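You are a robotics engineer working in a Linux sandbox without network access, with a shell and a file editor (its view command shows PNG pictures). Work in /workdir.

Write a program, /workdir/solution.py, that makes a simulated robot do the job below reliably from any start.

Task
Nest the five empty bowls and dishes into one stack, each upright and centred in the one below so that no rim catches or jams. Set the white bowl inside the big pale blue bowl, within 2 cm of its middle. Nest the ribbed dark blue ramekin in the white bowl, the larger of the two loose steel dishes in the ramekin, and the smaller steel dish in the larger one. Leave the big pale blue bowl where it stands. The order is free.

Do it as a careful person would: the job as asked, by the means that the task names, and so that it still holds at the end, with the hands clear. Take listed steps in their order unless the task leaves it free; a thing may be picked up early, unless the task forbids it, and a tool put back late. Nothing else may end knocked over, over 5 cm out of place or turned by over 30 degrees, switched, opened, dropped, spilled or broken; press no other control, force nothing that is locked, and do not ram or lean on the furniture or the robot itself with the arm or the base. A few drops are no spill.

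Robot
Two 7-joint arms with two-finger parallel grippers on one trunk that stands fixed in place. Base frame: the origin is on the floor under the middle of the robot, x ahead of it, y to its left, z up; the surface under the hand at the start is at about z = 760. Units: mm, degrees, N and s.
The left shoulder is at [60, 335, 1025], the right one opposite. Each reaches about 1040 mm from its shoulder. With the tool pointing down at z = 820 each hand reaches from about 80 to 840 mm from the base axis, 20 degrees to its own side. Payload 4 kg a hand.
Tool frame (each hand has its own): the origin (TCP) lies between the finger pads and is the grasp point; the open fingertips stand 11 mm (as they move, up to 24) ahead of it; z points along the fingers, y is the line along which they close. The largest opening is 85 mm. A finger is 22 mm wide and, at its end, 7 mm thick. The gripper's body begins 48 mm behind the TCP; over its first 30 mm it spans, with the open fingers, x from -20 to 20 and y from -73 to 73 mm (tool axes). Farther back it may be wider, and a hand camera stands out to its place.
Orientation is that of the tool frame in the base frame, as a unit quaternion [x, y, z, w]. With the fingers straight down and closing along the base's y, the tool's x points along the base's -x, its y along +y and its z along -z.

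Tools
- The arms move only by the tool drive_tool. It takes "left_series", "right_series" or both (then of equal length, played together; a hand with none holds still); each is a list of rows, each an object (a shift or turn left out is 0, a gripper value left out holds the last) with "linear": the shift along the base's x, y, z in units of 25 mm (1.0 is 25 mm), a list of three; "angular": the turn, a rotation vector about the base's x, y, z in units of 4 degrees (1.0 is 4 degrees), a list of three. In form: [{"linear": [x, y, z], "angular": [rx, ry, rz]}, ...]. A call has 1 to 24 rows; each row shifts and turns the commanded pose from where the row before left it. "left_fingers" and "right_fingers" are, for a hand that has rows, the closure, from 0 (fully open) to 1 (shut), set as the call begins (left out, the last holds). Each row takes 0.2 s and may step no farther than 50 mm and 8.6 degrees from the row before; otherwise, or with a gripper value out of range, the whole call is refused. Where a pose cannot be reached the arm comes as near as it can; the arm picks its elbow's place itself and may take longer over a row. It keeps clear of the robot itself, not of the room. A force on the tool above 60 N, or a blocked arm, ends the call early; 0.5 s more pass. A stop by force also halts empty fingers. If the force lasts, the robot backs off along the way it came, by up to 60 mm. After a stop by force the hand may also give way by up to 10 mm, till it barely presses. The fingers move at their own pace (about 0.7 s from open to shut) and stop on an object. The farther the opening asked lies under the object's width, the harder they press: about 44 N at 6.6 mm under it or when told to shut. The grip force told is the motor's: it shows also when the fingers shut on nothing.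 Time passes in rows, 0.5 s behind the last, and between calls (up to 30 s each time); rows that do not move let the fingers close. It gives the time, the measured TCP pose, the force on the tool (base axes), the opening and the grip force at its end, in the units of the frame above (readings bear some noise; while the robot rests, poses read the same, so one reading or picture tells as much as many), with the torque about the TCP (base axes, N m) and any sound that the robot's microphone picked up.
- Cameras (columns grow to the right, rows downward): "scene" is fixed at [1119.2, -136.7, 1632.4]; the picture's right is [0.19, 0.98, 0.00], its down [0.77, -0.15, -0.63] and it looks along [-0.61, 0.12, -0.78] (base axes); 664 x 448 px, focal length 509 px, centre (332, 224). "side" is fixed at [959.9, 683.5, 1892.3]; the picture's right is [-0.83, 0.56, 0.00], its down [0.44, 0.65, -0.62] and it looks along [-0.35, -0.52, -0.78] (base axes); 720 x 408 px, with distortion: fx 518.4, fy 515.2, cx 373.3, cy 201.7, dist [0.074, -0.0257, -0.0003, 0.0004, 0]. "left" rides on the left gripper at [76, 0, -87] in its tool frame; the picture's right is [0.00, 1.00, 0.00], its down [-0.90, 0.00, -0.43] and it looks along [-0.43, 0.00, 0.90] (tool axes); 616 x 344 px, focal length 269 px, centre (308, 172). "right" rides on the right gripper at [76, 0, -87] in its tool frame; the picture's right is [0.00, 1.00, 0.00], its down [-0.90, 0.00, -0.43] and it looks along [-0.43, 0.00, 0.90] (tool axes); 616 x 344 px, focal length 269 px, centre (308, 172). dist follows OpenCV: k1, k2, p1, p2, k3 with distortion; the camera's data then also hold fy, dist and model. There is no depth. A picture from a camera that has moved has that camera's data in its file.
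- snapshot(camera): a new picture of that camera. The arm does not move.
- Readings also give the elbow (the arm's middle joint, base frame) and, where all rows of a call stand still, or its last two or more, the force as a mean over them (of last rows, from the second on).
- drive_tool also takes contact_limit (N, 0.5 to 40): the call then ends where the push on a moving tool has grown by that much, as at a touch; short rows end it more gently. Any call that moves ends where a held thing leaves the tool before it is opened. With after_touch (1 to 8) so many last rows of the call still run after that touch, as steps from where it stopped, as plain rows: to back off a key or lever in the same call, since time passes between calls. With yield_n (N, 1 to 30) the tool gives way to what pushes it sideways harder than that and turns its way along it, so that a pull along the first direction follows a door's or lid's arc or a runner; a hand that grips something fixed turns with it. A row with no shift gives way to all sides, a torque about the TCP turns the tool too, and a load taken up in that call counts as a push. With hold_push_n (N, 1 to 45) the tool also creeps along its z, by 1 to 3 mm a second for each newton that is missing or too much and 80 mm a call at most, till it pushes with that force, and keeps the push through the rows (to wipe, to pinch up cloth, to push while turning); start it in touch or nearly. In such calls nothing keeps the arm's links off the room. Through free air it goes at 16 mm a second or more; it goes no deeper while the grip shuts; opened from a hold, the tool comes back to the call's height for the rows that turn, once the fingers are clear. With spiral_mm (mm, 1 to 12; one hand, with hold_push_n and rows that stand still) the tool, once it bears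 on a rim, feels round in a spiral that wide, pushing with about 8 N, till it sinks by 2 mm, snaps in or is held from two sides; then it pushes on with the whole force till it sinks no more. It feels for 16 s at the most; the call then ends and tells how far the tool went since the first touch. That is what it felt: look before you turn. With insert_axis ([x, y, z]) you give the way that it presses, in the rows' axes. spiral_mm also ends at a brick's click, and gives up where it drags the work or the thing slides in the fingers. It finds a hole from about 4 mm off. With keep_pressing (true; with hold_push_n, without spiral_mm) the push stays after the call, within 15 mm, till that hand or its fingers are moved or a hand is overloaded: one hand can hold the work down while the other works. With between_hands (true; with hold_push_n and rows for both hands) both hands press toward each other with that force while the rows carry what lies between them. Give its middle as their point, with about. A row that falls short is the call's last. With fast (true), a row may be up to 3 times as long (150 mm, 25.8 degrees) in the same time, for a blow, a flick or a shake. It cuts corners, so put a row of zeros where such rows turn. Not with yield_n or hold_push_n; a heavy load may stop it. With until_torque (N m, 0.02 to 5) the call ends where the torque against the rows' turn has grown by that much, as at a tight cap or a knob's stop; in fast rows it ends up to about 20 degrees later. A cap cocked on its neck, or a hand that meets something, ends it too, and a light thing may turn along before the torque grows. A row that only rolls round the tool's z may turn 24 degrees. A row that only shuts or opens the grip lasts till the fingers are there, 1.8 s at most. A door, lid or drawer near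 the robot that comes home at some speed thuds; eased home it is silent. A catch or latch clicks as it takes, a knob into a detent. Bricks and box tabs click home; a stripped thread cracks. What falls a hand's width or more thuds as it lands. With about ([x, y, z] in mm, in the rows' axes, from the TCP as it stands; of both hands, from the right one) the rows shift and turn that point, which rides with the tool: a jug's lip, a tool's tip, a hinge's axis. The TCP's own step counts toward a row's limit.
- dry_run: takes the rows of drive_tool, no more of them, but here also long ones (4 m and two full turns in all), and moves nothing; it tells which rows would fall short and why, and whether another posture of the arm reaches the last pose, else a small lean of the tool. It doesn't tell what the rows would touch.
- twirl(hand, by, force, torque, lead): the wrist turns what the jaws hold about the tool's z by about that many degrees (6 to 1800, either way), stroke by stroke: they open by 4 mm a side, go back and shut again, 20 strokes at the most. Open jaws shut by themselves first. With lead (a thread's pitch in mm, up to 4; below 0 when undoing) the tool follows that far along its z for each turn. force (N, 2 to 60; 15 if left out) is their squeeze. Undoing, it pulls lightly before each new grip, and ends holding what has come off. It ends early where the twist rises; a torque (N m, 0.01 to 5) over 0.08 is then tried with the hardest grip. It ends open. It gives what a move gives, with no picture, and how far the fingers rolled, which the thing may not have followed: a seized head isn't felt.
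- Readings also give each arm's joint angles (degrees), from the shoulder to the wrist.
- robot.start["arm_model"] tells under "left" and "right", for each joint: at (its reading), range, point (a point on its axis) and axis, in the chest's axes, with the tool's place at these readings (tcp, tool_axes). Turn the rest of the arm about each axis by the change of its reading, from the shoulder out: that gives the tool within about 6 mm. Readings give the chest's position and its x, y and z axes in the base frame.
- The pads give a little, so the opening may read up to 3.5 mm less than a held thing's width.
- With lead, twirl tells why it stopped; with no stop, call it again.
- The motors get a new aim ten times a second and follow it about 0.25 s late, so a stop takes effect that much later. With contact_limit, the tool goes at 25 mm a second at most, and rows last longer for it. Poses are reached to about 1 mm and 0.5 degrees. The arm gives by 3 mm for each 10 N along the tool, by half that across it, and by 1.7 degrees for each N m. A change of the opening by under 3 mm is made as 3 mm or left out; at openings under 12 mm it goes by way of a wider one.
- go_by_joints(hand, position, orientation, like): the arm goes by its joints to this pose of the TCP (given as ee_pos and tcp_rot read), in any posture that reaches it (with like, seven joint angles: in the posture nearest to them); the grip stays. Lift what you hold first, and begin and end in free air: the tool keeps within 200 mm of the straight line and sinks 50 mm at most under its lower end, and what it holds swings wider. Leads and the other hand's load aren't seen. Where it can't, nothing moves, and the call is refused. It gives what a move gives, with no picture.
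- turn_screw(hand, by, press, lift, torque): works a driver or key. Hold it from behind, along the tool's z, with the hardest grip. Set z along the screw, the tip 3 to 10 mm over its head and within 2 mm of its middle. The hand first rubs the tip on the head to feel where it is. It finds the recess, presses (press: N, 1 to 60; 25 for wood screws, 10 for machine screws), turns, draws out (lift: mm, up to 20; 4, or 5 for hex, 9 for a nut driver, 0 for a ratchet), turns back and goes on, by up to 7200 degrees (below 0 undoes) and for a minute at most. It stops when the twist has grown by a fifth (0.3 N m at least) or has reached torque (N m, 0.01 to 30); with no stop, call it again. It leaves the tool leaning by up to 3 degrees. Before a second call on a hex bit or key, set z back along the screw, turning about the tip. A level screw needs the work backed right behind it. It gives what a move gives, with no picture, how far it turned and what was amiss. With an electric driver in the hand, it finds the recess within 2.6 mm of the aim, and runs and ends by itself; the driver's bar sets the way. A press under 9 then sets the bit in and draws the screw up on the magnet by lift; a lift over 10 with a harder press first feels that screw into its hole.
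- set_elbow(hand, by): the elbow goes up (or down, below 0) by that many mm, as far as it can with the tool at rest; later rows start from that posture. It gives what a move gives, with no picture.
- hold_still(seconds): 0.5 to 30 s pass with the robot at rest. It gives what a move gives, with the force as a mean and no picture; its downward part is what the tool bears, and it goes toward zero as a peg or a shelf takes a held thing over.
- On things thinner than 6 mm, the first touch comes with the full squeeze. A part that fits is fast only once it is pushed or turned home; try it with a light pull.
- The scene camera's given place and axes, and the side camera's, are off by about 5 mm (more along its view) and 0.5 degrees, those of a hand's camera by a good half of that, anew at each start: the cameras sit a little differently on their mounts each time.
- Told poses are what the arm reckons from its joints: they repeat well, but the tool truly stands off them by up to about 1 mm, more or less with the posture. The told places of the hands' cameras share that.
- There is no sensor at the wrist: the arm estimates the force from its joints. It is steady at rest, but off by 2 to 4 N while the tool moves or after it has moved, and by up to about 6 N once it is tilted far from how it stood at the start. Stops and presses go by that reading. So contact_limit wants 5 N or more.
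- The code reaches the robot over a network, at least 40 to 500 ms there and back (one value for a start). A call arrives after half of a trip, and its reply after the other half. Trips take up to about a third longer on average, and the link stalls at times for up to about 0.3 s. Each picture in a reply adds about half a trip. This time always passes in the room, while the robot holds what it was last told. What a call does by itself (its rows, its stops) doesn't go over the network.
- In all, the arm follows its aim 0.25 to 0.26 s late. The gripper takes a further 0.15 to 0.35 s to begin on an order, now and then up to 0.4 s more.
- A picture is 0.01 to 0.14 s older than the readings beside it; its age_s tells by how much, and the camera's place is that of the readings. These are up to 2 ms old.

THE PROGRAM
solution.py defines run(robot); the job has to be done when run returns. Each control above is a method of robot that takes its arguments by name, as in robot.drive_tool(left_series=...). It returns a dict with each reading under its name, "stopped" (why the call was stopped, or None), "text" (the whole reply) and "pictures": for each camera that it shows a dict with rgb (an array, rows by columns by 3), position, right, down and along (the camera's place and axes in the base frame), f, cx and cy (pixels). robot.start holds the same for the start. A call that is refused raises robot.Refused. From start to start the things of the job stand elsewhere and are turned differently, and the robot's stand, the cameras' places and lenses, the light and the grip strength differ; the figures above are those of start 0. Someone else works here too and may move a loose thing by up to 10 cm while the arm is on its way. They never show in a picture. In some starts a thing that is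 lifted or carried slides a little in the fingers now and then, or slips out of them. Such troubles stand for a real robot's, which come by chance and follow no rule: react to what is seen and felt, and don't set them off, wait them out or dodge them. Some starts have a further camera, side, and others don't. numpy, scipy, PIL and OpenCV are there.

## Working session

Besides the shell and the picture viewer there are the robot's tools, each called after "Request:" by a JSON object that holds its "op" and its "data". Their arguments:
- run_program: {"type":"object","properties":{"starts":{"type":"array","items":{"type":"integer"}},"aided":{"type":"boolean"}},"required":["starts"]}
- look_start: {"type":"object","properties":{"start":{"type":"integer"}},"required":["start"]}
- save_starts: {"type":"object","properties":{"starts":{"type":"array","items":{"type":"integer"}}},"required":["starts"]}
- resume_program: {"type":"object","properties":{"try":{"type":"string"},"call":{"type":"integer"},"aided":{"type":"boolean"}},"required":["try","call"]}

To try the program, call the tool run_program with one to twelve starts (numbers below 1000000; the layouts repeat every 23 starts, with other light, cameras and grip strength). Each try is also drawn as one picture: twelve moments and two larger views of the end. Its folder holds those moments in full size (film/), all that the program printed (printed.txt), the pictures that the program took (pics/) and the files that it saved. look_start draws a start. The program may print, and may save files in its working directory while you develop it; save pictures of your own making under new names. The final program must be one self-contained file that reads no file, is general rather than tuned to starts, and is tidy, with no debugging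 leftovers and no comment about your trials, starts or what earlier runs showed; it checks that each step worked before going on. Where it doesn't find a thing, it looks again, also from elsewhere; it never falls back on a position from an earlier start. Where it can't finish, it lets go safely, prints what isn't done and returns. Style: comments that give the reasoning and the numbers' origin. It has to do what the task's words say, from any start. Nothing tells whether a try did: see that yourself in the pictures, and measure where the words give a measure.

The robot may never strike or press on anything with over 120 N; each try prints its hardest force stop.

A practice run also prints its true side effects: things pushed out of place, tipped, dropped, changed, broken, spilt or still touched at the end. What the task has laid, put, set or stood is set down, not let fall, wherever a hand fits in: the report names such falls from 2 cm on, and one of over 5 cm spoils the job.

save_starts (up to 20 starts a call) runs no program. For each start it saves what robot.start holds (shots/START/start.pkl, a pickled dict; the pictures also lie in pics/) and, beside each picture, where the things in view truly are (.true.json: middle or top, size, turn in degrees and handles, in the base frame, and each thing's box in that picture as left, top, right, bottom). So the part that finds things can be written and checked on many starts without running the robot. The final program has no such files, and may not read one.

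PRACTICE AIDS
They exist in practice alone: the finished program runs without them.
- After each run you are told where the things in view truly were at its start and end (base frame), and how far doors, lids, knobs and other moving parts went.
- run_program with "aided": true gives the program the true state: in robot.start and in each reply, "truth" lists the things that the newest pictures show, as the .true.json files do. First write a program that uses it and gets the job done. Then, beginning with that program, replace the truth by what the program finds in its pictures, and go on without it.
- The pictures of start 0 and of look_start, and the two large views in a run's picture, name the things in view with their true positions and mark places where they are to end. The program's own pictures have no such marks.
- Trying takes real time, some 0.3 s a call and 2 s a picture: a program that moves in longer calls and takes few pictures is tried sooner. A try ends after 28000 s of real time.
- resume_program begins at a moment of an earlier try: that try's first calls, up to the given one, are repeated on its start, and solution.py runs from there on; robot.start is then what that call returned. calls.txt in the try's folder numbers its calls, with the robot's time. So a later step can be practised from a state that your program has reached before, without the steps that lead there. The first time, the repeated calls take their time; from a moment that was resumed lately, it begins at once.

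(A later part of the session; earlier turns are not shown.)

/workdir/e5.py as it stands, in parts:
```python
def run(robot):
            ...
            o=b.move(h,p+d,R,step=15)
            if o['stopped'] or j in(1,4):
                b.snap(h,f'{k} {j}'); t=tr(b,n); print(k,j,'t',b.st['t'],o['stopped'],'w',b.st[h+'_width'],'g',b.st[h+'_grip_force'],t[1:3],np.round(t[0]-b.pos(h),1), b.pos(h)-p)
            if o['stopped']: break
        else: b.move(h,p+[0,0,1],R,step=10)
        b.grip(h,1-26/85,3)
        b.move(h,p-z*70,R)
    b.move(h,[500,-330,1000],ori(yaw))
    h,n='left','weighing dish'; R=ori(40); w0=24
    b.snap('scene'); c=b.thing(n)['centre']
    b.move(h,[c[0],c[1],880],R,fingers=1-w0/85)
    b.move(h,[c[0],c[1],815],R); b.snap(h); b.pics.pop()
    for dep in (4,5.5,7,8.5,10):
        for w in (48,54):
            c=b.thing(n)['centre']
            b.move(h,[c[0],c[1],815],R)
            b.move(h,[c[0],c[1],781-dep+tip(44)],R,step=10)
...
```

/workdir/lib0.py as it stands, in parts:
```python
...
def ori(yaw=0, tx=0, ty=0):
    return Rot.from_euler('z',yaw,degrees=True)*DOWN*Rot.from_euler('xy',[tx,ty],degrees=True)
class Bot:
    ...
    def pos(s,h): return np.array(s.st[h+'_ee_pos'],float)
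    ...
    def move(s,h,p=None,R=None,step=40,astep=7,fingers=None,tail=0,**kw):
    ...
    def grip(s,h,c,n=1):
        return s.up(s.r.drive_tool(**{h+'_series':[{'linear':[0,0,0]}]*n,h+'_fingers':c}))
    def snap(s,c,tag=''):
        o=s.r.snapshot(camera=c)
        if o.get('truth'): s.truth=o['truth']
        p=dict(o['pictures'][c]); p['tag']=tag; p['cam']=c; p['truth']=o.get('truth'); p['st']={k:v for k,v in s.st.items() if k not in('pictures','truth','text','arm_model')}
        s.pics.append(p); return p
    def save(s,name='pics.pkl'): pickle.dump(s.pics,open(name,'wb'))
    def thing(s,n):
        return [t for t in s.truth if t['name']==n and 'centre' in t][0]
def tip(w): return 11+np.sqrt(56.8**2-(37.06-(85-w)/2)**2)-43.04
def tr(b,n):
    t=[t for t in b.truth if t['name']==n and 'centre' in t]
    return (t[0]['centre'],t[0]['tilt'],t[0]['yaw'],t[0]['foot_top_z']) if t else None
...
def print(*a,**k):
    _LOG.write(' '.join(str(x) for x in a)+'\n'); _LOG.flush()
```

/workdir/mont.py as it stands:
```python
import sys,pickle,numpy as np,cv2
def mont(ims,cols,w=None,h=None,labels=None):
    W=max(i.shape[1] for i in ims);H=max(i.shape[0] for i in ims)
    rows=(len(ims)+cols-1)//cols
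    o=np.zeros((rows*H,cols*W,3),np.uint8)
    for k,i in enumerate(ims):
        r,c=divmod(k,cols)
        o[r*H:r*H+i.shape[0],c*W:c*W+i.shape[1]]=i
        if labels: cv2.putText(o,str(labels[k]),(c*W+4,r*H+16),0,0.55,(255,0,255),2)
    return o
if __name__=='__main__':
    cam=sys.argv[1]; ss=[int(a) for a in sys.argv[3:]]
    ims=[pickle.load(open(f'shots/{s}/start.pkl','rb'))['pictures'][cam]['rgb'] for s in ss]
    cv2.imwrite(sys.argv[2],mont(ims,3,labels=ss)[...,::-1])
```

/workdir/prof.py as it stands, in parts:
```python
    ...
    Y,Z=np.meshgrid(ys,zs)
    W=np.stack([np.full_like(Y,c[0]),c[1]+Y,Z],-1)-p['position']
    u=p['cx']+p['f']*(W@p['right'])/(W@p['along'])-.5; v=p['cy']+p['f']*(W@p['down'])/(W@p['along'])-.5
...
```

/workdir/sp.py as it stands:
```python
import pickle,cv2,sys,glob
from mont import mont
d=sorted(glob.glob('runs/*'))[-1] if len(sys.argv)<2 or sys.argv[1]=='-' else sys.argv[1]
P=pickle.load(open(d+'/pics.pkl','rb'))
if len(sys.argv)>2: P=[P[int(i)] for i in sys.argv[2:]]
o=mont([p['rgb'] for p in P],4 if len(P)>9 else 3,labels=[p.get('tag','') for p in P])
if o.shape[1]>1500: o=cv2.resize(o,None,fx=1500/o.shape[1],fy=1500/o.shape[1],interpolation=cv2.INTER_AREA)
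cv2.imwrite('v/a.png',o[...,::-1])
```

```bash
cd /workdir; for d in $(ls -d runs/* | tail -4); do echo $d; cut -c1-200 $d/log.txt | sed 's/weighing dish//; s/; the commanded pose is now the measured[a-z ]*//g'; done
```

```text
runs/007_start1
0 1 t 10.7 None w 7.2 g 42.1 (0, -21.0) [-36.  -21.4 -30.1] [-0.33272497 -0.57670854 30.61583367]
0 4 t 15.0 None w 7.2 g 41.9 (0, -21.0) [-36.1 -21.3 -29.7] [-0.23272497  1.32329146 69.21583367]
1 1 t 28.3 None w 7.2 g 41.9 (0, -21.0) [-36.7 -21.6 -29.9] [ 0.36727503 -0.37670854 31.41583367]
1 4 t 32.9 None w 7.2 g 41.7 (0, -21.0) [-36.3 -21.6 -29.5] [-3.27249663e-02 -3.76708540e-01  7.00158337e+01]
2 1 t 46.3 None w 7.2 g 41.7 (1, -21.0) [-36.  -21.1 -30.6] [-0.33272497 -0.87670854 31.11583367]
2 4 t 50.5 None w 7.2 g 41.6 (1, -21.0) [-36.3 -21.2 -29.5] [-3.27249663e-02  2.23291460e-01  6.90158337e+01]
3 1 t 63.8 None w 7.2 g 41.8 (0, -21.0) [-36.4 -21.6 -28.9] [ 0.06727503  0.62329146 29.41583367]
3 4 t 68.2 None w 7.2 g 41.9 (0, -22.0) [-36.1 -21.9 -28.7] [ 0.76727503 -0.07670854 70.21583367]
4 1 t 81.5 None w 7.2 g 41.7 (0, -19.0) [-36.7 -21.2 -30.8] [ 0.36727503 -0.77670854 30.31583367]
4 4 t 85.8 None w 7.2 g 41.6 (0, -20.0) [-36.6 -21.7 -30.5] [ 1.26727503  0.72329146 69.01583367]
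5 1 t 99.1 None w 10.8 g 4.3 (0, -19.0) [-36.7 -21.8 -31.4] [-0.63272497 -0.17670854 30.91583367]
5 4 t 103.3 None w 7.2 g 42.0 (0, -19.0) [-35.9 -21.9 -31. ] [-0.43272497 -0.07670854 69.51583367]
 4 48 true dep 4.5 Fz 0.4 held True lag 0.2 tilt 1 off [-0.8 -0.1] None None
 4 54 true dep 3.0 Fz 2.2 held False lag 24.5 tilt 0 off [-4.3  1.8] None None
 5.5 48 true dep 6.1 Fz 0.0 held True lag 0.9 tilt 2 off [-0.3 -0.8] None None
 5.5 54 true dep 6.0 Fz -0.5 held True lag -1.5 tilt 1 off [-0.5 -0.7] None None
 7 48 true dep 7.3 Fz 1.0 held True lag 0.6 tilt 0 off [ 0.8 -0.1] None None
 7 54 true dep 7.2 Fz -0.3 held True lag 0.3 tilt 1 off [ 0.2 -1.5] None None
 8.5 48 true dep 7.9 Fz 1.5 held False lag 24.4 tilt 0 off [-0.2 -0.6] None None
 8.5 54 true dep 8.0 Fz 2.2 held True lag 0.9 tilt 0 off [-0.4 -1.5] None None
 10 48 true dep 8.5 Fz 2.6 held False lag 24.8 tilt 0 off [-1.5  0.2] None None
 10 54 true dep 8.2 Fz 2.1 held True lag 0.1 tilt 0 off [-0.5 -1.2] None None
runs/007_start2
0 1 t 8.6 None w 5.9 g 44.5 (0, -12.0) [-36.9 -20.8 -29.8] [ 0.56727503  0.82329146 31.31583367]
0 4 t 12.2 None w 5.9 g 45.0 (0, -12.0) [-36.3 -21.1 -30.2] [-3.27249663e-02  1.23291460e-01  6.87158337e+01]
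1 1 t 23.2 None w 5.7 g 43.5 (0, -7.0) [-36.2 -21.7 -29.4] [-0.13272497  0.72329146 30.91583367]
1 4 t 26.9 None w 5.7 g 43.1 (0, -7.0) [-35.7 -21.6 -28.7] [ 0.36727503  0.62329146 69.21583367]
2 1 t 37.8 None w 5.7 g 43.1 (0, -7.0) [-35.9 -21.8 -28.3] [-0.43272497 -0.17670854 29.81583367]
2 4 t 41.5 None w 5.7 g 43.5 (0, -7.0) [-35.3 -22.  -29.6] [-3.27249663e-02  2.32914603e-02  7.01158337e+01]
3 1 t 52.5 None w 5.7 g 43.9 (1, -7.0) [-35.9 -21.9 -28.8] [ 0.56727503 -0.07670854 30.31583367]
3 4 t 56.4 None w 5.7 g 43.8 (0, -7.0) [-35.5 -21.4 -29.4] [ 0.16727503  0.42329146 68.91583367]
4 1 t 67.4 None w 5.7 g 43.4 (1, -8.0) [-36.4 -22.4 -34.4] [ 0.06727503  0.42329146 30.91583367]
4 4 t 71.1 None w 5.7 g 43.7 (1, -8.0) [-36.  -21.  -34.4] [-3.32724966e-01  2.32914603e-02  6.99158337e+01]
5 1 t 83.0 None w 5.7 g 43.8 (0, -7.0) [-36.3 -21.8 -29.6] [-0.03272497 -0.17670854 30.11583367]
5 4 t 86.6 None w 5.7 g 43.7 (0, -7.0) [-35.6 -21.7 -29.6] [ 0.26727503 -0.27670854 70.11583367]
 4 48 true dep 3.8 Fz 0.4 held True lag -1.2 tilt 0 off [-0.6  0.2] None None
 4 54 true dep 5.0 Fz 0.9 held True lag -0.8 tilt 0 off [0.4 0.2] None None
 5.5 48 true dep 6.0 Fz 1.3 held True lag -0.5 tilt 1 off [-0.1 -0.3] None None
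 5.5 54 true dep 5.4 Fz 0.7 held True lag -1.2 tilt 1 off [ 0.  -0.1] None None
 7 48 true dep 6.9 Fz 1.6 held True lag 0.4 tilt 0 off [ 0.  -0.2] None None
 7 54 true dep 7.1 Fz 1.5 held False lag 24.3 tilt 0 off [ 4.1 -2.2] None None
 8.5 48 true dep 8.0 Fz 2.1 held False lag 27.0 tilt 0 off [-1.5  0.3] None None
 8.5 54 true dep 7.6 Fz 2.8 held True lag 0.6 tilt 0 off [-0.7  0.4] None None
 10 48 true dep 10.9 Fz 1.3 held False lag 27.8 tilt 0 off [3.2 0.5] None None
 10 54 true dep 8.2 Fz 2.5 held True lag 0.5 tilt 0 off [ 0.1 -0.5] None None
runs/007_start3
0 1 t 10.7 None w 5.4 g 43.7 (0, 171.0) [-36.3 -21.6 -28. ] [-0.03272497 -0.37670854 29.51583367]
0 4 t 15.1 None w 5.4 g 43.2 (0, 171.0) [-35.9 -21.5 -28.5] [ 0.56727503  0.52329146 70.01583367]
1 1 t 28.4 None w 5.4 g 43.6 (1, 172.0) [-36.7 -21.8 -29.2] [ 0.36727503 -0.17670854 31.71583367]
1 4 t 32.9 None w 5.4 g 43.5 (0, 173.0) [-36.1 -22.1 -30.3] [-0.23272497  1.12329146 69.81583367]
2 1 t 46.5 None w 5.4 g 43.2 (0, 173.0) [-36.1 -22.1 -28.9] [-0.23272497  1.12329146 31.41583367]
2 4 t 50.9 None w 5.4 g 43.7 (0, 173.0) [-35.7 -21.5 -28.9] [ 0.36727503  0.52329146 69.41583367]
3 1 t 64.6 None w 6.1 g 43.6 (0, 175.0) [-36. -22. -29.] [ 0.66727503 -0.97670854 32.51583367]
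3 4 t 68.9 None w 5.4 g 43.5 (0, 175.0) [-35.2 -22.7 -28.3] [-0.13272497  0.72329146 69.81583367]
4 1 t 82.2 None w 6.1 g 43.6 (0, 177.0) [-35.7 -22.9 -29.7] [ 0.36727503  0.92329146 31.21583367]
4 4 t 86.8 None w 6.1 g 44.3 (0, 177.0) [-36.5 -22.  -29.5] [1.67275034e-01 2.32914603e-02 7.00158337e+01]
5 1 t 100.2 None w 6.5 g 44.8 (0, 179.0) [-36.6 -21.6 -29.6] [ 0.26727503  0.62329146 29.11583367]
5 4 t 104.5 None w 6.5 g 45.1 (1, 179.0) [-36.7 -22.  -30.5] [3.67275034e-01 2.32914603e-02 7.00158337e+01]
 4 48 true dep 4.1 Fz -0.1 held True lag -0.6 tilt 1 off [ 0.3 -0.7] None None
 4 54 true dep 5.2 Fz -0.1 held True lag 1.9 tilt 3 off [-1.5  0.2] None None
 5.5 48 true dep 5.4 Fz 0.2 held True lag 0.3 tilt 0 off [-0.8 -0.5] None None
 5.5 54 true dep 6.4 Fz -0.6 held True lag 0.9 tilt 2 off [0.6 0.5] None None
 7 48 true dep 6.2 Fz 2.2 held True lag 0.1 tilt 1 off [-0.2  0.9] None None
 7 54 true dep 6.8 Fz 0.2 held True lag -0.2 tilt 1 off [-0.9 -0.3] None None
 8.5 48 true dep 7.2 Fz 1.7 held False lag 23.7 tilt 0 off [-1.1 -0.1] None None
 8.5 54 true dep 7.0 Fz 2.0 held False lag 23.3 tilt 0 off [-0.3 -1. ] None None
 10 48 true dep 8.0 Fz 3.6 held False lag 23.6 tilt 0 off [-0.6  0.4] None None
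 10 54 true dep 7.9 Fz 3.8 held True lag 3.7 tilt 1 off [-0.5  0.3] None None
runs/007_start4
0 1 t 12.4 None w 6.8 g 31.6 (0, 132.0) [-36.8 -20.2 -28.4] [-0.53272497 -0.77670854 29.91583367]
0 4 t 17.7 None w 6.8 g 31.9 (0, 132.0) [-36.5 -20.8 -29. ] [ 0.16727503  0.82329146 69.51583367]
1 1 t 33.5 None w 6.8 g 32.0 (0, 131.0) [-36.3 -20.6 -31.5] [-0.03272497 -0.37670854 31.01583367]
1 4 t 38.7 None w 6.8 g 31.5 (0, 131.0) [-36.3 -20.7 -30.3] [ 0.96727503 -0.27670854 69.81583367]
2 1 t 54.5 None w 6.8 g 31.6 (0, 131.0) [-36.1 -20.7 -28.7] [-0.23272497 -0.27670854 30.21583367]
2 4 t 60.1 None w 6.8 g 31.9 (1, 132.0) [-36.  -21.3 -28.9] [-0.33272497  0.32329146 70.41583367]
3 1 t 78.2 None w 6.8 g 31.9 (0, 133.0) [-36.4 -20.8 -29.2] [ 0.06727503 -0.17670854 29.71583367]
3 4 t 83.5 None w 6.8 g 31.6 (1, 132.0) [-37.1 -20.4 -29.3] [-0.23272497  0.42329146 68.81583367]
4 1 t 99.4 None w 6.8 g 31.5 (0, 132.0) [-36.  -20.1 -28. ] [ 0.66727503  0.12329146 30.51583367]
4 4 t 104.5 None w 6.8 g 31.3 (0, 132.0) [-36.  -21.1 -27.9] [-0.33272497  0.12329146 69.41583367]
5 1 t 120.0 None w 6.8 g 32.0 (0, 132.0) [-37.  -21.9 -28.7] [ 0.66727503  0.92329146 31.21583367]
5 4 t 125.3 None w 6.8 g 31.6 (0, 131.0) [-36.7 -21.1 -28.6] [-0.63272497  0.12329146 69.11583367]
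 4 48 true dep 3.5 Fz 0.5 held True lag 1.1 tilt 2 off [-0.3  0.7] None None
 4 54 true dep 4.6 Fz 0.2 held True lag -0.6 tilt 1 off [-0.9  0.4] None None
 5.5 48 true dep 6.5 Fz 1.6 held True lag 0.3 tilt 0 off [-0.8  0.4] None None
 5.5 54 true dep 6.2 Fz 0.7 held True lag 0.4 tilt 1 off [-0.5 -0.1] None None
 7 48 true dep 5.8 Fz 4.3 held True lag -0.3 tilt 0 off [-1.1  0.3] None None
 7 54 true dep 7.5 Fz 0.3 held False lag 25.2 tilt 0 off [-0.4  5.3] None None
 8.5 48 true dep 7.7 Fz 1.7 held False lag 24.9 tilt 0 off [-0.6  1.2] None None
 8.5 54 true dep 8.1 Fz 2.6 held False lag 24.8 tilt 0 off [-5.  -1.1] None None
 10 48 true dep 10.6 Fz 3.7 held False lag 24.6 tilt 0 off [-1.4  1.5] None None
 10 54 true dep 7.3 Fz 6.3 held False lag 22.3 tilt 0 off [ 3.  -3.6] None None
```

```bash
cd /workdir; cat > e6.py <<'E'
def run(robot):
    b=Bot(robot)
    def look(h,n,c,ztop,yaws,tag):
        for y in yaws:
            b.move(h,[c[0],c[1],ztop+85],ori(y)); b.snap(h,f'{tag} {y}')
        return np.array(b.thing(n)['centre'])
    def exact(h,p,R):
        b.move(h,p,R,step=10)
        for _ in range(2):
            if np.linalg.norm(b.pos(h)-p)>0.5: b.move(h,p,R,tail=1)
    b.snap('scene')
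    T={n:np.array(b.thing(n)['centre']) for n in ['rice bowl','ramekin','weighing dish','small weighing dish','wash bowl']}
    S=T['wash bowl']; below='wash bowl'; stop=816
    for h,n,top,H,rad,lean,dep,seat in (('left','rice bowl',806,46,50,17,17,767),('right','ramekin',806,46,41.5,4,18,790),('left','weighing dish',781,21,0,0,5,800),('right','small weighing dish',777,17,0,0,5,800)):
        sg=1 if h=='left' else -1
        b.move(h,b.pos(h),ori(sg*30))
        b.move(h,[S[0],S[1],1000],ori(sg*30))
        S=look(h,below,S,stop,[sg*30,sg*120,sg*210],'stack')
        b.move(h,[S[0],S[1],950],ori(sg*120))
        b.move(h,[T[n][0],T[n][1],950],ori(sg*120))
        c=look(h,n,T[n],top,[sg*210,sg*120],n)
        yaw=sg*120; R=ori(yaw,lean); z=R.apply([0,0,1]); out=ori(yaw).apply([0,1,0])
        w0,w1=(26,0) if rad else ((30,50) if H==21 else (20,38))
        off=out*rad+z*(dep-(24.5 if rad else tip(w1-6)))
        p=np.array([c[0],c[1],top])+off
        b.move(h,p-z*40,R,fingers=1-w0/85); exact(h,p,R); b.grip(h,1-w1/85,4)
        b.move(h,p+[0,0,20],R,step=10); b.snap(h,n+' held')
        zc=stop+15+H
        b.move(h,np.array([c[0],c[1],zc])+off,R,step=15)
        exact(h,np.array([S[0],S[1],zc])+off,R) if 0 else b.move(h,np.array([S[0],S[1],zc])+off,R,step=20)
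        b.snap(h,n+' over'); t=tr(b,n); S=np.array(b.thing(below)['centre']); print(n,t,S)
        d=np.r_[(S-t[0])[:2],0]; p=b.pos(h)+d; zb=t[0][2]-H/2
        exact(h,p+[0,0,seat+10-zb],R)
        for k in range(14):
            o=b.move(h,b.pos(h)+[0,0,-1.5],R,tail=2); b.snap(h); t=tr(b,n); 
            print('  foot',round(zb+b.pos(h)[2]-p[2],1),'F',b.st[h+'_contact_force'],'w',b.st[h+'_width'],t[:2],t[3],tr(b,below)[:2])
            if b.st[h+'_contact_force'][2]>3.5: break
            b.pics.pop()
        b.grip(h,1-(18 if rad else w0)/85,4)
        b.move(h,b.pos(h)-z*45,R,step=10)
        b.snap(h,n+' left'); t=tr(b,n); print('placed',t,tr(b,below))
        below=n; stop=t[3][1]
        b.move(h,b.pos(h)+[0,0,50],ori(yaw),fingers=0)
        if H==17: look(h,n,S,837,[sg*30,sg*120,sg*210],'stack')
        b.move(h,[480,sg*330,1000],ori(sg*60))
    b.snap('scene'); b.save()
E
cat lib0.py e6.py > solution.py
```

```text
(no output)
```

Request:
{"op": "run_program", "data": {"starts": [2], "aided": true}}

```text
start 2: the program ran to its end; ended at 246 s after 196 calls; force stops 0; side effects: none; picture: runs/008_start2/film.png
truly, at the start (base frame, mm): rice bowl middle [629.0, 165.0, 783.0], turned 23.0 degrees; wash bowl top [560.0, -24.0, 767.0], turned 176.0 degrees; ramekin middle [568.0, -421.0, 783.0], turned -12.0 degrees; weighing dish middle [726.0, 358.0, 771.0], turned 168.0 degrees; small weighing dish middle [671.0, -314.0, 768.0], turned 177.0 degrees; wash bowl middle [560.0, -24.0, 788.0], turned 176.0 degrees
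truly, at the end (base frame, mm): rice bowl middle [560.0, -11.0, 790.0], turned 26.0 degrees; wash bowl top [560.0, -24.0, 767.0], turned 176.0 degrees; ramekin middle [560.0, -11.0, 816.0], turned -10.0 degrees; weighing dish middle [563.0, -12.0, 811.0], turned 168.0 degrees; small weighing dish middle [563.0, -13.0, 813.0], turned 179.0 degrees; wash bowl middle [560.0, -24.0, 788.0], turned 176.0 degrees; tester slider middle [794.0, -387.0, 777.0], slid to 0.0 (shut 0.0, open 20.0); battery tester middle [816.0, -420.0, 770.0], turned -90.0 degrees; teaspoon middle [850.0, 420.0, 767.0], turned -82.0 degrees
truly, parts that move: tester slider slides from 0 (shut) to 20 (open) mm: 0 at the start, 0 to 0 on the way, 0 at the end; left work table drawer slides from 0 (shut) to 661 (open) mm: 0 at the start, 0 to 0 on the way, 0 at the end; weight case lid turns from 0 (shut) to 92 (open) degrees: -0 at the start, -0 to -0 on the way, -0 at the end; tare key slides from 0 (shut) to 1 (open) mm: -0 at the start, -0 to -0 on the way, -0 at the end; tester needle turns from -44 (shut) to 46 (open) degrees: -44 at the start, -44 to -44 on the way, -44 at the end; mode key slides from 0 (shut) to 1 (open) mm: -0 at the start, -0 to -0 on the way, -0 at the end
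```

```bash
cd /workdir; for d in $(ls -d runs/* | tail -1); do echo $d; cut -c1-200 $d/log.txt | sed 's/\.0//g'; done; python3 sp.py
```

```text
runs/008_start2
rice bowl ([569, 1, 854], 1, 23, [830, 878]) [560. -24. 788.]
  foot 813.8 F [-2.7, 1.2, 0.4] w 5.7 ([566, -6, 836], 0) [813, 860] ([560, -24, 788], 0)
  foot 812.4 F [-2.5, 0.8, 0.1] w 5.7 ([566, -6, 835], 0) [812, 858] ([560, -24, 788], 0)
  foot 811.2 F [-2.6, 0.2, 0.2] w 5.7 ([566, -6, 834], 0) [810, 857] ([560, -24, 788], 0)
  foot 810.2 F [-2.5, -0.3, -0.6] w 5.7 ([566, -6, 833], 1) [809, 857] ([560, -24, 788], 0)
  foot 808.4 F [-2.3, -0.7, -1.1] w 5.7 ([566, -6, 831], 1) [807, 854] ([560, -24, 788], 0)
  foot 806.3 F [-1.8, 0.6, -1.8] w 5.7 ([566, -6, 829], 0) [806, 852] ([560, -24, 788], 0)
  foot 804.9 F [-2, 0.4, -1.5] w 5.7 ([566, -6, 828], 0) [804, 851] ([560, -24, 788], 0)
  foot 803.6 F [-1.7, 1.4, -1.6] w 5.7 ([566, -6, 826], 1) [802, 850] ([560, -24, 788], 0)
  foot 802.3 F [-1.9, 1.5, -0.8] w 5.7 ([566, -6, 825], 1) [801, 848] ([560, -24, 788], 0)
  foot 802.2 F [-1.9, 1.5, -0.8] w 5.7 ([566, -6, 825], 1) [801, 848] ([560, -24, 788], 0)
  foot 802.2 F [-1.9, 1.6, -0.8] w 5.7 ([566, -6, 825], 1) [801, 848] ([560, -24, 788], 0)
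  foot 802.2 F [-1.9, 1.5, -0.8] w 5.7 ([566, -6, 825], 1) [801, 848] ([560, -24, 788], 0)
  foot 802.2 F [-1.9, 1.5, -0.7] w 5.7 ([566, -6, 825], 1) [801, 848] ([560, -24, 788], 0)
  foot 802.2 F [-1.9, 1.5, -0.8] w 5.7 ([566, -6, 825], 1) [801, 848] ([560, -24, 788], 0)
placed ([560, -11, 790], 0, 27, [767, 813]) ([560, -24, 788], 0, 176, [760, 816])
ramekin ([560, -12, 851], 0, -10, [827, 874]) [560. -11. 790.]
  foot 798.9 F [0.5, -1.1, -0.6] w 6.5 ([560, -11, 821], 0) [798, 845] ([560, -11, 790], 0)
  foot 797.2 F [0.9, -1, -0.5] w 6.5 ([560, -11, 820], 0) [797, 843] ([560, -11, 790], 0)
  foot 795.8 F [0.6, -1.2, -0.3] w 6.5 ([560, -10, 818], 0) [795, 842] ([560, -11, 790], 0)
  foot 794.3 F [0.9, -1.7, -0.1] w 6.5 ([560, -10, 817], 0) [794, 840] ([560, -11, 790], 0)
  foot 793.3 F [1.2, -1.6, 1] w 6.5 ([560, -10, 816], 0) [793, 839] ([560, -11, 790], 0)
  foot 793.1 F [0.4, -2.8, 3.4] w 6.5 ([560, -11, 816], 1) [792, 840] ([560, -11, 790], 0)
  foot 793 F [0.6, -2.6, 4.9] w 6.5 ([560, -10, 816], 1) [792, 840] ([560, -11, 790], 0)
placed ([560, -11, 816], 1, -10, [792, 839]) ([560, -11, 790], 0, 26, [767, 813])
weighing dish ([559, -11, 866], 3, 169, [853, 879]) [560. -11. 816.]
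  foot 809.3 F [-1.4, 0.8, 0.5] w 51.3 ([560, -11, 820], 3) [807, 833] ([560, -11, 816], 1)
  foot 806.7 F [-1.9, -0.2, 0.8] w 51.3 ([560, -11, 818], 3) [804, 831] ([560, -11, 816], 1)
  foot 805.9 F [-2.3, 0, 1] w 51.3 ([560, -11, 816], 3) [803, 830] ([560, -11, 816], 1)
  foot 804.6 F [-2.3, -0.1, 1] w 51.3 ([560, -11, 815], 3) [802, 829] ([560, -11, 816], 1)
  foot 802.4 F [-1.6, -0.2, 1.1] w 51.3 ([560, -11, 813], 3) [800, 826] ([560, -11, 816], 1)
  foot 801.6 F [-1.9, 0.1, 0.9] w 51.3 ([560, -11, 812], 3) [799, 825] ([560, -11, 816], 1)
  foot 800.3 F [-1, 0.4, 2.6] w 51.6 ([560, -12, 811], 1) [800, 822] ([560, -11, 816], 1)
  foot 800.1 F [-1.5, 0.8, 4.6] w 51.6 ([560, -12, 811], 1) [800, 822] ([560, -11, 816], 1)
placed ([560, -11, 811], 1, 168, [800, 823]) ([560, -11, 816], 1, -10, [791, 840])
small weighing dish ([561, -10, 848], 0, 178, [839, 856]) [560. -11. 811.]
  foot 808.3 F [1.7, -0.1, 0.5] w 39.2 ([560, -11, 817], 0) [808, 825] ([560, -11, 811], 1)
  foot 806.8 F [0.7, 0.3, -0.2] w 39.2 ([560, -10, 815], 0) [806, 824] ([560, -11, 811], 1)
  foot 805.3 F [1.3, 0.9, 0.9] w 39.2 ([560, -11, 814], 0) [805, 822] ([560, -11, 811], 1)
  foot 805 F [0.8, 1.1, 2.7] w 39.2 ([560, -11, 813], 0) [805, 822] ([560, -11, 811], 1)
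  foot 804.1 F [1, 0.9, 4] w 39.2 ([560, -11, 813], 1) [804, 822] ([560, -11, 811], 1)
placed ([563, -13, 813], 1, 179, [804, 822]) ([563, -12, 811], 1, 168, [800, 822])
```

View /workdir/v/a.png

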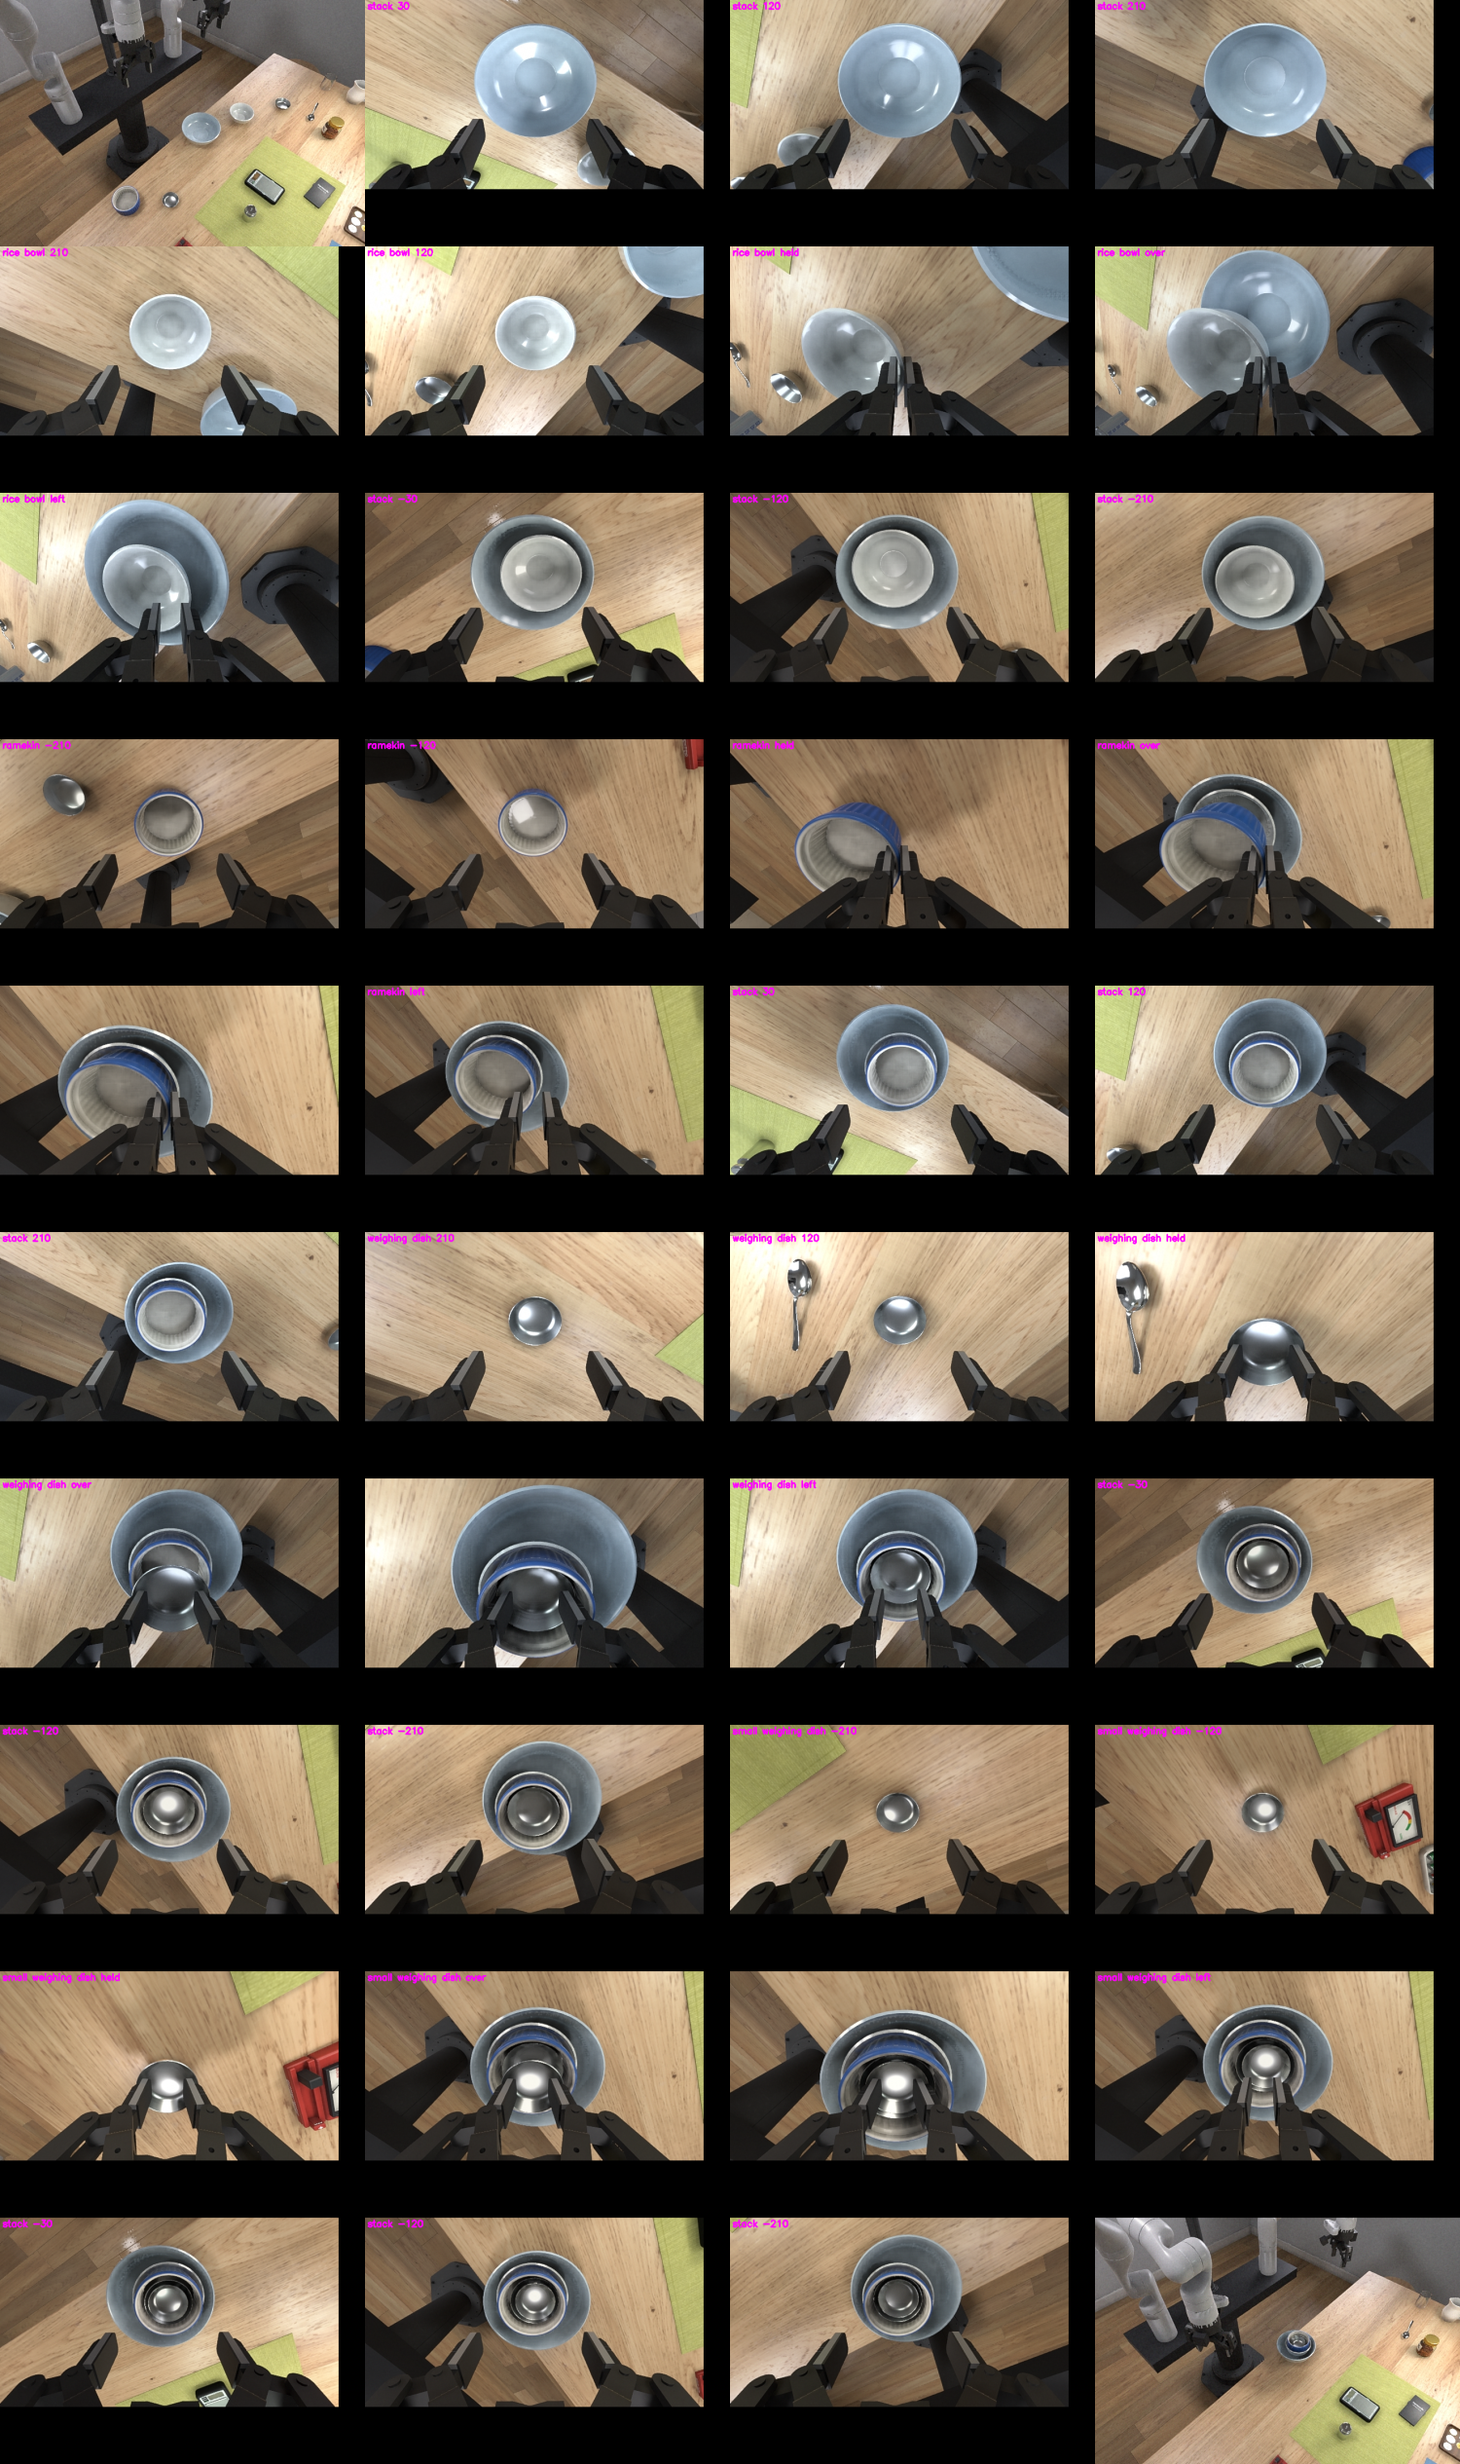

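```bash
cd /workdir
cat > vis.py <<'E'
from dataclasses import dataclass, replace

import cv2
import numpy as np
from scipy.spatial.transform import Rotation

TABLE = 760.0
UP = np.array([0.0, 0.0, 1.0])


def unit(v):
    return v / np.linalg.norm(v, axis=-1, keepdims=True)


def tip_ahead(width):
    """How far the fingertips stand ahead of the TCP at this opening."""
    return np.sqrt(56.8 ** 2 - (width / 2 - 5.4) ** 2) - 32.0


@dataclass
class Rim:
    """A vessel's rim: a circle in the base frame."""
    centre: np.ndarray
    radius: float
    frame: np.ndarray = None
    support: float = 0.0

    def __post_init__(self):
        self.centre = np.array(self.centre, float)
        if self.frame is None:
            self.frame = np.eye(3)

    @property
    def axis(self):
        return self.frame[:, 2]

    @property
    def tilt(self):
        return np.degrees(np.arccos(min(self.axis[2], 1.0)))

    def _moved(self, steps):
        turns = Rotation.from_rotvec(np.c_[steps[:, 3:5], np.zeros(len(steps))], degrees=True)
        return self.centre + steps[:, :3] @ self.frame.T, self.frame @ turns.as_matrix()

    def moved(self, step):
        centres, frames = self._moved(np.array([step], float))
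        return replace(self, centre=centres[0], frame=frames[0])

    def points(self, count, steps=np.zeros((1, 5)), grow=0.0):
        centres, frames = self._moved(steps)
        angles = np.arange(count) * 2 * np.pi / count
        flat = (self.radius + grow) * np.c_[np.cos(angles), np.sin(angles), np.zeros(count)]
        return centres[:, None] + flat @ frames.transpose(0, 2, 1)


class View:
    def __init__(self, picture, tool=None):
        self.origin = np.array(picture["position"], float)
        self.axes = np.array([picture[k] for k in ("right", "down", "along")], float)
        self.focal = np.array([picture["f"], picture.get("fy", picture["f"])])
        self.middle = np.array([picture["cx"], picture["cy"]]) - 0.5
        self.dist = picture.get("dist")
        self.mount = np.zeros(6)
        log = np.log(cv2.GaussianBlur(picture["rgb"].astype(np.float32), (0, 0), 0.8) + 15)
        light, cool = log.mean(axis=2), log[..., 2] - log[..., 0]
        self.colour = np.dstack([light, cool, log[..., 1] - (log[..., 0] + log[..., 2]) / 2])
        self.slopes = np.dstack([cv2.Sobel(c, -1, dx, 1 - dx, scale=1 / 8) for c in (light, cool) for dx in (1, 0)])
        self.free = np.zeros(light.shape, np.uint8)
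        self.free[3:-3, 3:-3] = 1
        if tool:
            self._hide_fingers(*tool)

    def _hide_fingers(self, position, rotation, width):
        inner, tip = width / 2 - 1.5, tip_ahead(width)
        parts = (((12, inner, inner + 10, tip + 1), (12, inner, inner + 10, tip - 39)),
                 ((9, inner, inner + 16, tip - 5), (9, inner, inner + 19, tip - 39)),
                 ((20, inner - 2, inner + 42, tip - 38), (20, 8, 75, -55)),
                 ((38, 0, 40, -47), (38, 0, 40, -65)))
        for side in (-1, 1):
            for part in parts:
                corners = [(sx * x, side * y, z) for x, y0, y1, z in part for sx in (-1, 1) for y in (y0, y1)]
                self.hide(position + rotation.apply(corners))

    def hide(self, points):
        hull = cv2.convexHull(self.project(np.reshape(points, (-1, 3))).astype(np.int32))
        cv2.fillConvexPoly(self.free, hull, 0)
        cv2.polylines(self.free, [hull], True, 0, 5)

    def project(self, points, mount=None):
        mount = self.mount if mount is None else mount
        local = ((points - self.origin) @ self.axes.T - mount[:3]) @ Rotation.from_rotvec(mount[3:], degrees=True).as_matrix()
        xy = np.clip(local[..., :2] / np.maximum(local[..., 2:], 1.0), -9, 9)
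        if self.dist is not None:
            k1, k2, p1, p2, k3 = self.dist
            x, y = xy[..., :1], xy[..., 1:]
            r2 = np.minimum(x * x + y * y, 1.0)
            xy = xy * (1 + r2 * (k1 + r2 * (k2 + r2 * k3))) + 2 * xy * (p2 * x + p1 * y) + r2 * [p2, p1]
        return xy * self.focal + self.middle

    def sample(self, image, pixels):
        flat = pixels.reshape(len(pixels), -1, 2).astype(np.float32)
        found = np.concatenate([cv2.remap(image, flat[i:i + 30000], None, cv2.INTER_LINEAR) for i in range(0, len(flat), 30000)])
        return found.reshape(pixels.shape[:-1] + image.shape[2:])

    def outline(self, points):
        pixels = self.project(points)
        along = np.roll(pixels, -1, axis=-2) - np.roll(pixels, 1, axis=-2)
        outward = unit(np.stack([along[..., 1], -along[..., 0]], axis=-1) + 1e-9)
        side = np.sign((outward * (pixels - pixels.mean(axis=-2, keepdims=True))).sum(axis=(-1, -2), keepdims=True))
        return pixels, outward * side

    def edge(self, pixels, outward, look):
        slopes = self.sample(self.slopes, pixels)
        light = (slopes[..., :2] * outward).sum(-1)
        cool = (slopes[..., 2:] * outward).sum(-1)
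        free = self.sample(self.free, pixels) > 0
        return np.maximum(look(light, cool), 0) * free, free


def on_wood(light, cool):
    return -cool / 0.04 + np.minimum(np.abs(light) / 0.15, 0.7)


def white_to_blue(light, cool):
    return np.minimum(cool / 0.03, 0.5 - light / 0.04)


def white_on_blue(light, cool):
    return -light / 0.05 + cool / 0.06


def any_edge(light, cool):
    return np.hypot(light / 0.06, cool / 0.04)


def rate(rim, steps, views, look, count=36):
    points = rim.points(count, steps)
    total, seen = 0.0, 0.0
    for view in views:
        strength, free = view.edge(*view.outline(points), look)
        total = total + np.tanh(strength).sum(-1)
        seen = seen + free.sum(-1)
    return total / np.maximum(seen, 0.4 * count * len(views))


def refine(rim, views, look, slack, mount_slack=None, reach=3.0, grow_slack=1e-3):
    count, offsets = 90, np.arange(-8, 8.1, 0.5)
    prior = np.r_[slack, grow_slack, np.full(6, 1e-3) if mount_slack is None else mount_slack]
    x = np.zeros(12)

    def pixels_at(view, x):
        return view.project(rim.points(count, x[None, :5], x[5])[0], view.mount + x[6:])

    for window in np.geomspace(reach, 0.9, 8):
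        rows, gaps, hits, seen = [np.diag(1 / prior)], [-x / prior], 0.0, 0
        for view in views:
            pixels = pixels_at(view, x)
            outward = view.outline(rim.points(count, x[None, :5])[0])[1]
            strength, free = view.edge(pixels[:, None] + offsets[:, None] * outward[:, None], outward[:, None], look)
            free = free[:, np.abs(offsets) <= 2].all(axis=1)
            peak = np.zeros_like(strength)
            mid, before, after = strength[:, 1:-1], strength[:, :-2], strength[:, 2:]
            peak[:, 1:-1] = np.where((mid > before) & (mid >= after), np.tanh(mid) ** 2, 0)
            where = np.tile(offsets, (count, 1))
            where[:, 1:-1] += 0.25 * np.clip((after - before) / np.maximum(2 * mid - before - after, 1e-6), -1, 1)
            vote = peak * np.exp(-0.5 * (where / window) ** 2) * free[:, None]
            best = vote.argmax(axis=1)
            weight, gap = vote.max(axis=1), where[np.arange(count), best]
            slope = np.stack([((pixels_at(view, x + d) - pixels) * outward).sum(-1) / 0.1 for d in 0.1 * np.eye(12)], axis=1)
            scale = np.sqrt(weight) / 2.0
            rows.append(slope * scale[:, None])
            gaps.append(gap * scale)
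            hits += weight.sum()
            seen += free.sum()
        x += np.linalg.lstsq(np.vstack(rows), np.concatenate(gaps), rcond=None)[0]
    found = rim.moved(x[:5])
    found.radius += x[5]
    found.support = hits / max(seen, 0.4 * count * len(views))
    return found, x[6:]
E
cat > t1.py <<'E'
import pickle,sys
from vis import *
from mont import mont
def mkview(p):
    tool=None
    if p['cam'] in('left','right'):
        h=p['cam'];st=p['st']; tool=(np.array(st[h+'_ee_pos']),Rotation.from_quat(st[h+'_tcp_rot']),st[h+'_width'])
    return View(p,tool)
def draw(p,v,rims,z=2,half=110):
    im=cv2.resize(p['rgb'],None,fx=z,fy=z,interpolation=cv2.INTER_CUBIC)
    m=cv2.resize(v.free,None,fx=z,fy=z,interpolation=cv2.INTER_NEAREST)
    im[...,0]=np.where(m==0,im[...,0]//2+100,im[...,0])
    for r in rims:
        for q in v.project(r.points(40)[0]): cv2.circle(im,tuple(((q+.5)*z-.5).round().astype(int)),1,(255,0,0),-1)
    c=((v.project(rims[0].centre)+.5)*z).astype(int)+half*z
    im=np.pad(im,((half*z,half*z),(half*z,half*z),(0,0)))
    return im[max(c[1]-half*z,0):c[1]+half*z,max(c[0]-half*z,0):c[0]+half*z]
def tru(p,n):
    t=[t for t in p['truth'] if t['name']==n and 'centre' in t][0]; return np.array([*t['centre'][:2],t['centre'][2]+t['size'][2]/2])
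if __name__=='__main__':
    P=pickle.load(open('runs/008_start2/pics.pkl','rb'))
    ims=[]
    for idx,n,r,look in (([1,2,3],'wash bowl',78,on_wood),([4,5],'rice bowl',52,on_wood),([9,10,11],'wash bowl',78,on_wood),([9,10,11],'rice bowl',52,white_on_blue),([12,13],'ramekin',42.5,white_to_blue),([18,19,20],'ramekin',42.5,white_to_blue),([21,22],'weighing dish',34,on_wood),([27,28,29],'weighing dish',34,any_edge),([30,31],'small weighing dish',28,on_wood),([36,37,38],'small weighing dish',28,any_edge),([6],'rice bowl',52,any_edge),([14],'ramekin',42.5,white_to_blue),([23],'weighing dish',34,any_edge),([32],'small weighing dish',28,any_edge)):
        V=[mkview(P[i]) for i in idx]; c=tru(P[idx[0]],n)
        f,m=refine(Rim(c,r),V,look,[3,3,.01,.01,.01],[2,2,2,.3,.3,.3],grow_slack=.01 if len(idx)==1 else 2)
        print(P[idx[0]]['cam'],P[idx[0]]['tag'],n,(f.centre-c).round(1),round(f.radius,1),round(f.support,2),m.round(2))
        for v in V: v.mount=m
        ims.append(draw(P[idx[0]],V[0],[f],half=125 if r>70 else 90)[:500,:500]); ims[-1]=cv2.resize(ims[-1],(360,360))
    cv2.imwrite('v/a.png',mont(ims,5)[...,::-1])
E
python3 t1.py
```

```text
left stack 30 wash bowl [-0.1 -0.4  0. ] 77.4 0.86 [-1.17 -0.55 -0.26 -0.02 -0.03  0.02]
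left rice bowl 210 rice bowl [-0.3 -0.2  0. ] 51.8 0.97 [-0.98 -0.19 -0.06  0.03 -0.05  0.01]
right stack -30 wash bowl [-1.1  0.2 -0. ] 76.5 0.86 [ 1.18  2.2  -0.64 -0.13  0.09  0.01]
right stack -30 rice bowl [-0.2 -0.9 -0. ] 51.1 0.98 [ 1.34  2.25 -0.23 -0.13  0.05 -0.02]
right ramekin -210 ramekin [-0.6 -0.3 -0. ] 41.8 0.84 [ 1.32  1.7  -0.09 -0.17  0.12  0.01]
left stack 30 ramekin [ 0. -0.  0.] 42.7 0.93 [-0.98 -1.02  0.08 -0.   -0.07 -0.01]
left weighing dish 210 weighing dish [-0.3 -0.3 -0. ] 33.6 0.83 [-0.99  0.26 -0.06  0.04 -0.09 -0.01]
right stack -30 weighing dish [ 0.3 -0.4 -0. ] 35.0 0.59 [-0.02  0.72  0.19 -0.03 -0.01  0.01]
right small weighing dish -210 small weighing dish [-0.8  0.2 -0. ] 27.4 0.81 [ 1.11  1.79 -0.01 -0.08  0.05 -0.02]
right stack -30 small weighing dish [ 0.8 -0.5 -0. ] 28.1 0.59 [ 1.    0.64  0.06 -0.02  0.05 -0.  ]
left rice bowl held rice bowl [-1.1  0.3 -0. ] 52.0 0.91 [-0.67  0.07 -1.03  0.01 -0.09 -0.02]
right ramekin held ramekin [-0.8  0.8 -0. ] 42.5 0.85 [ 0.36  0.87 -1.55 -0.12 -0.09 -0.05]
left weighing dish held weighing dish [-0.6 -0.6 -0. ] 34.0 0.56 [-0.34  0.36 -0.53 -0.01 -0.01  0.01]
right small weighing dish held small weighing dish [-1.   1.4 -0. ] 28.0 0.67 [ 0.69  0.6  -0.55 -0.02  0.03 -0.01]
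```

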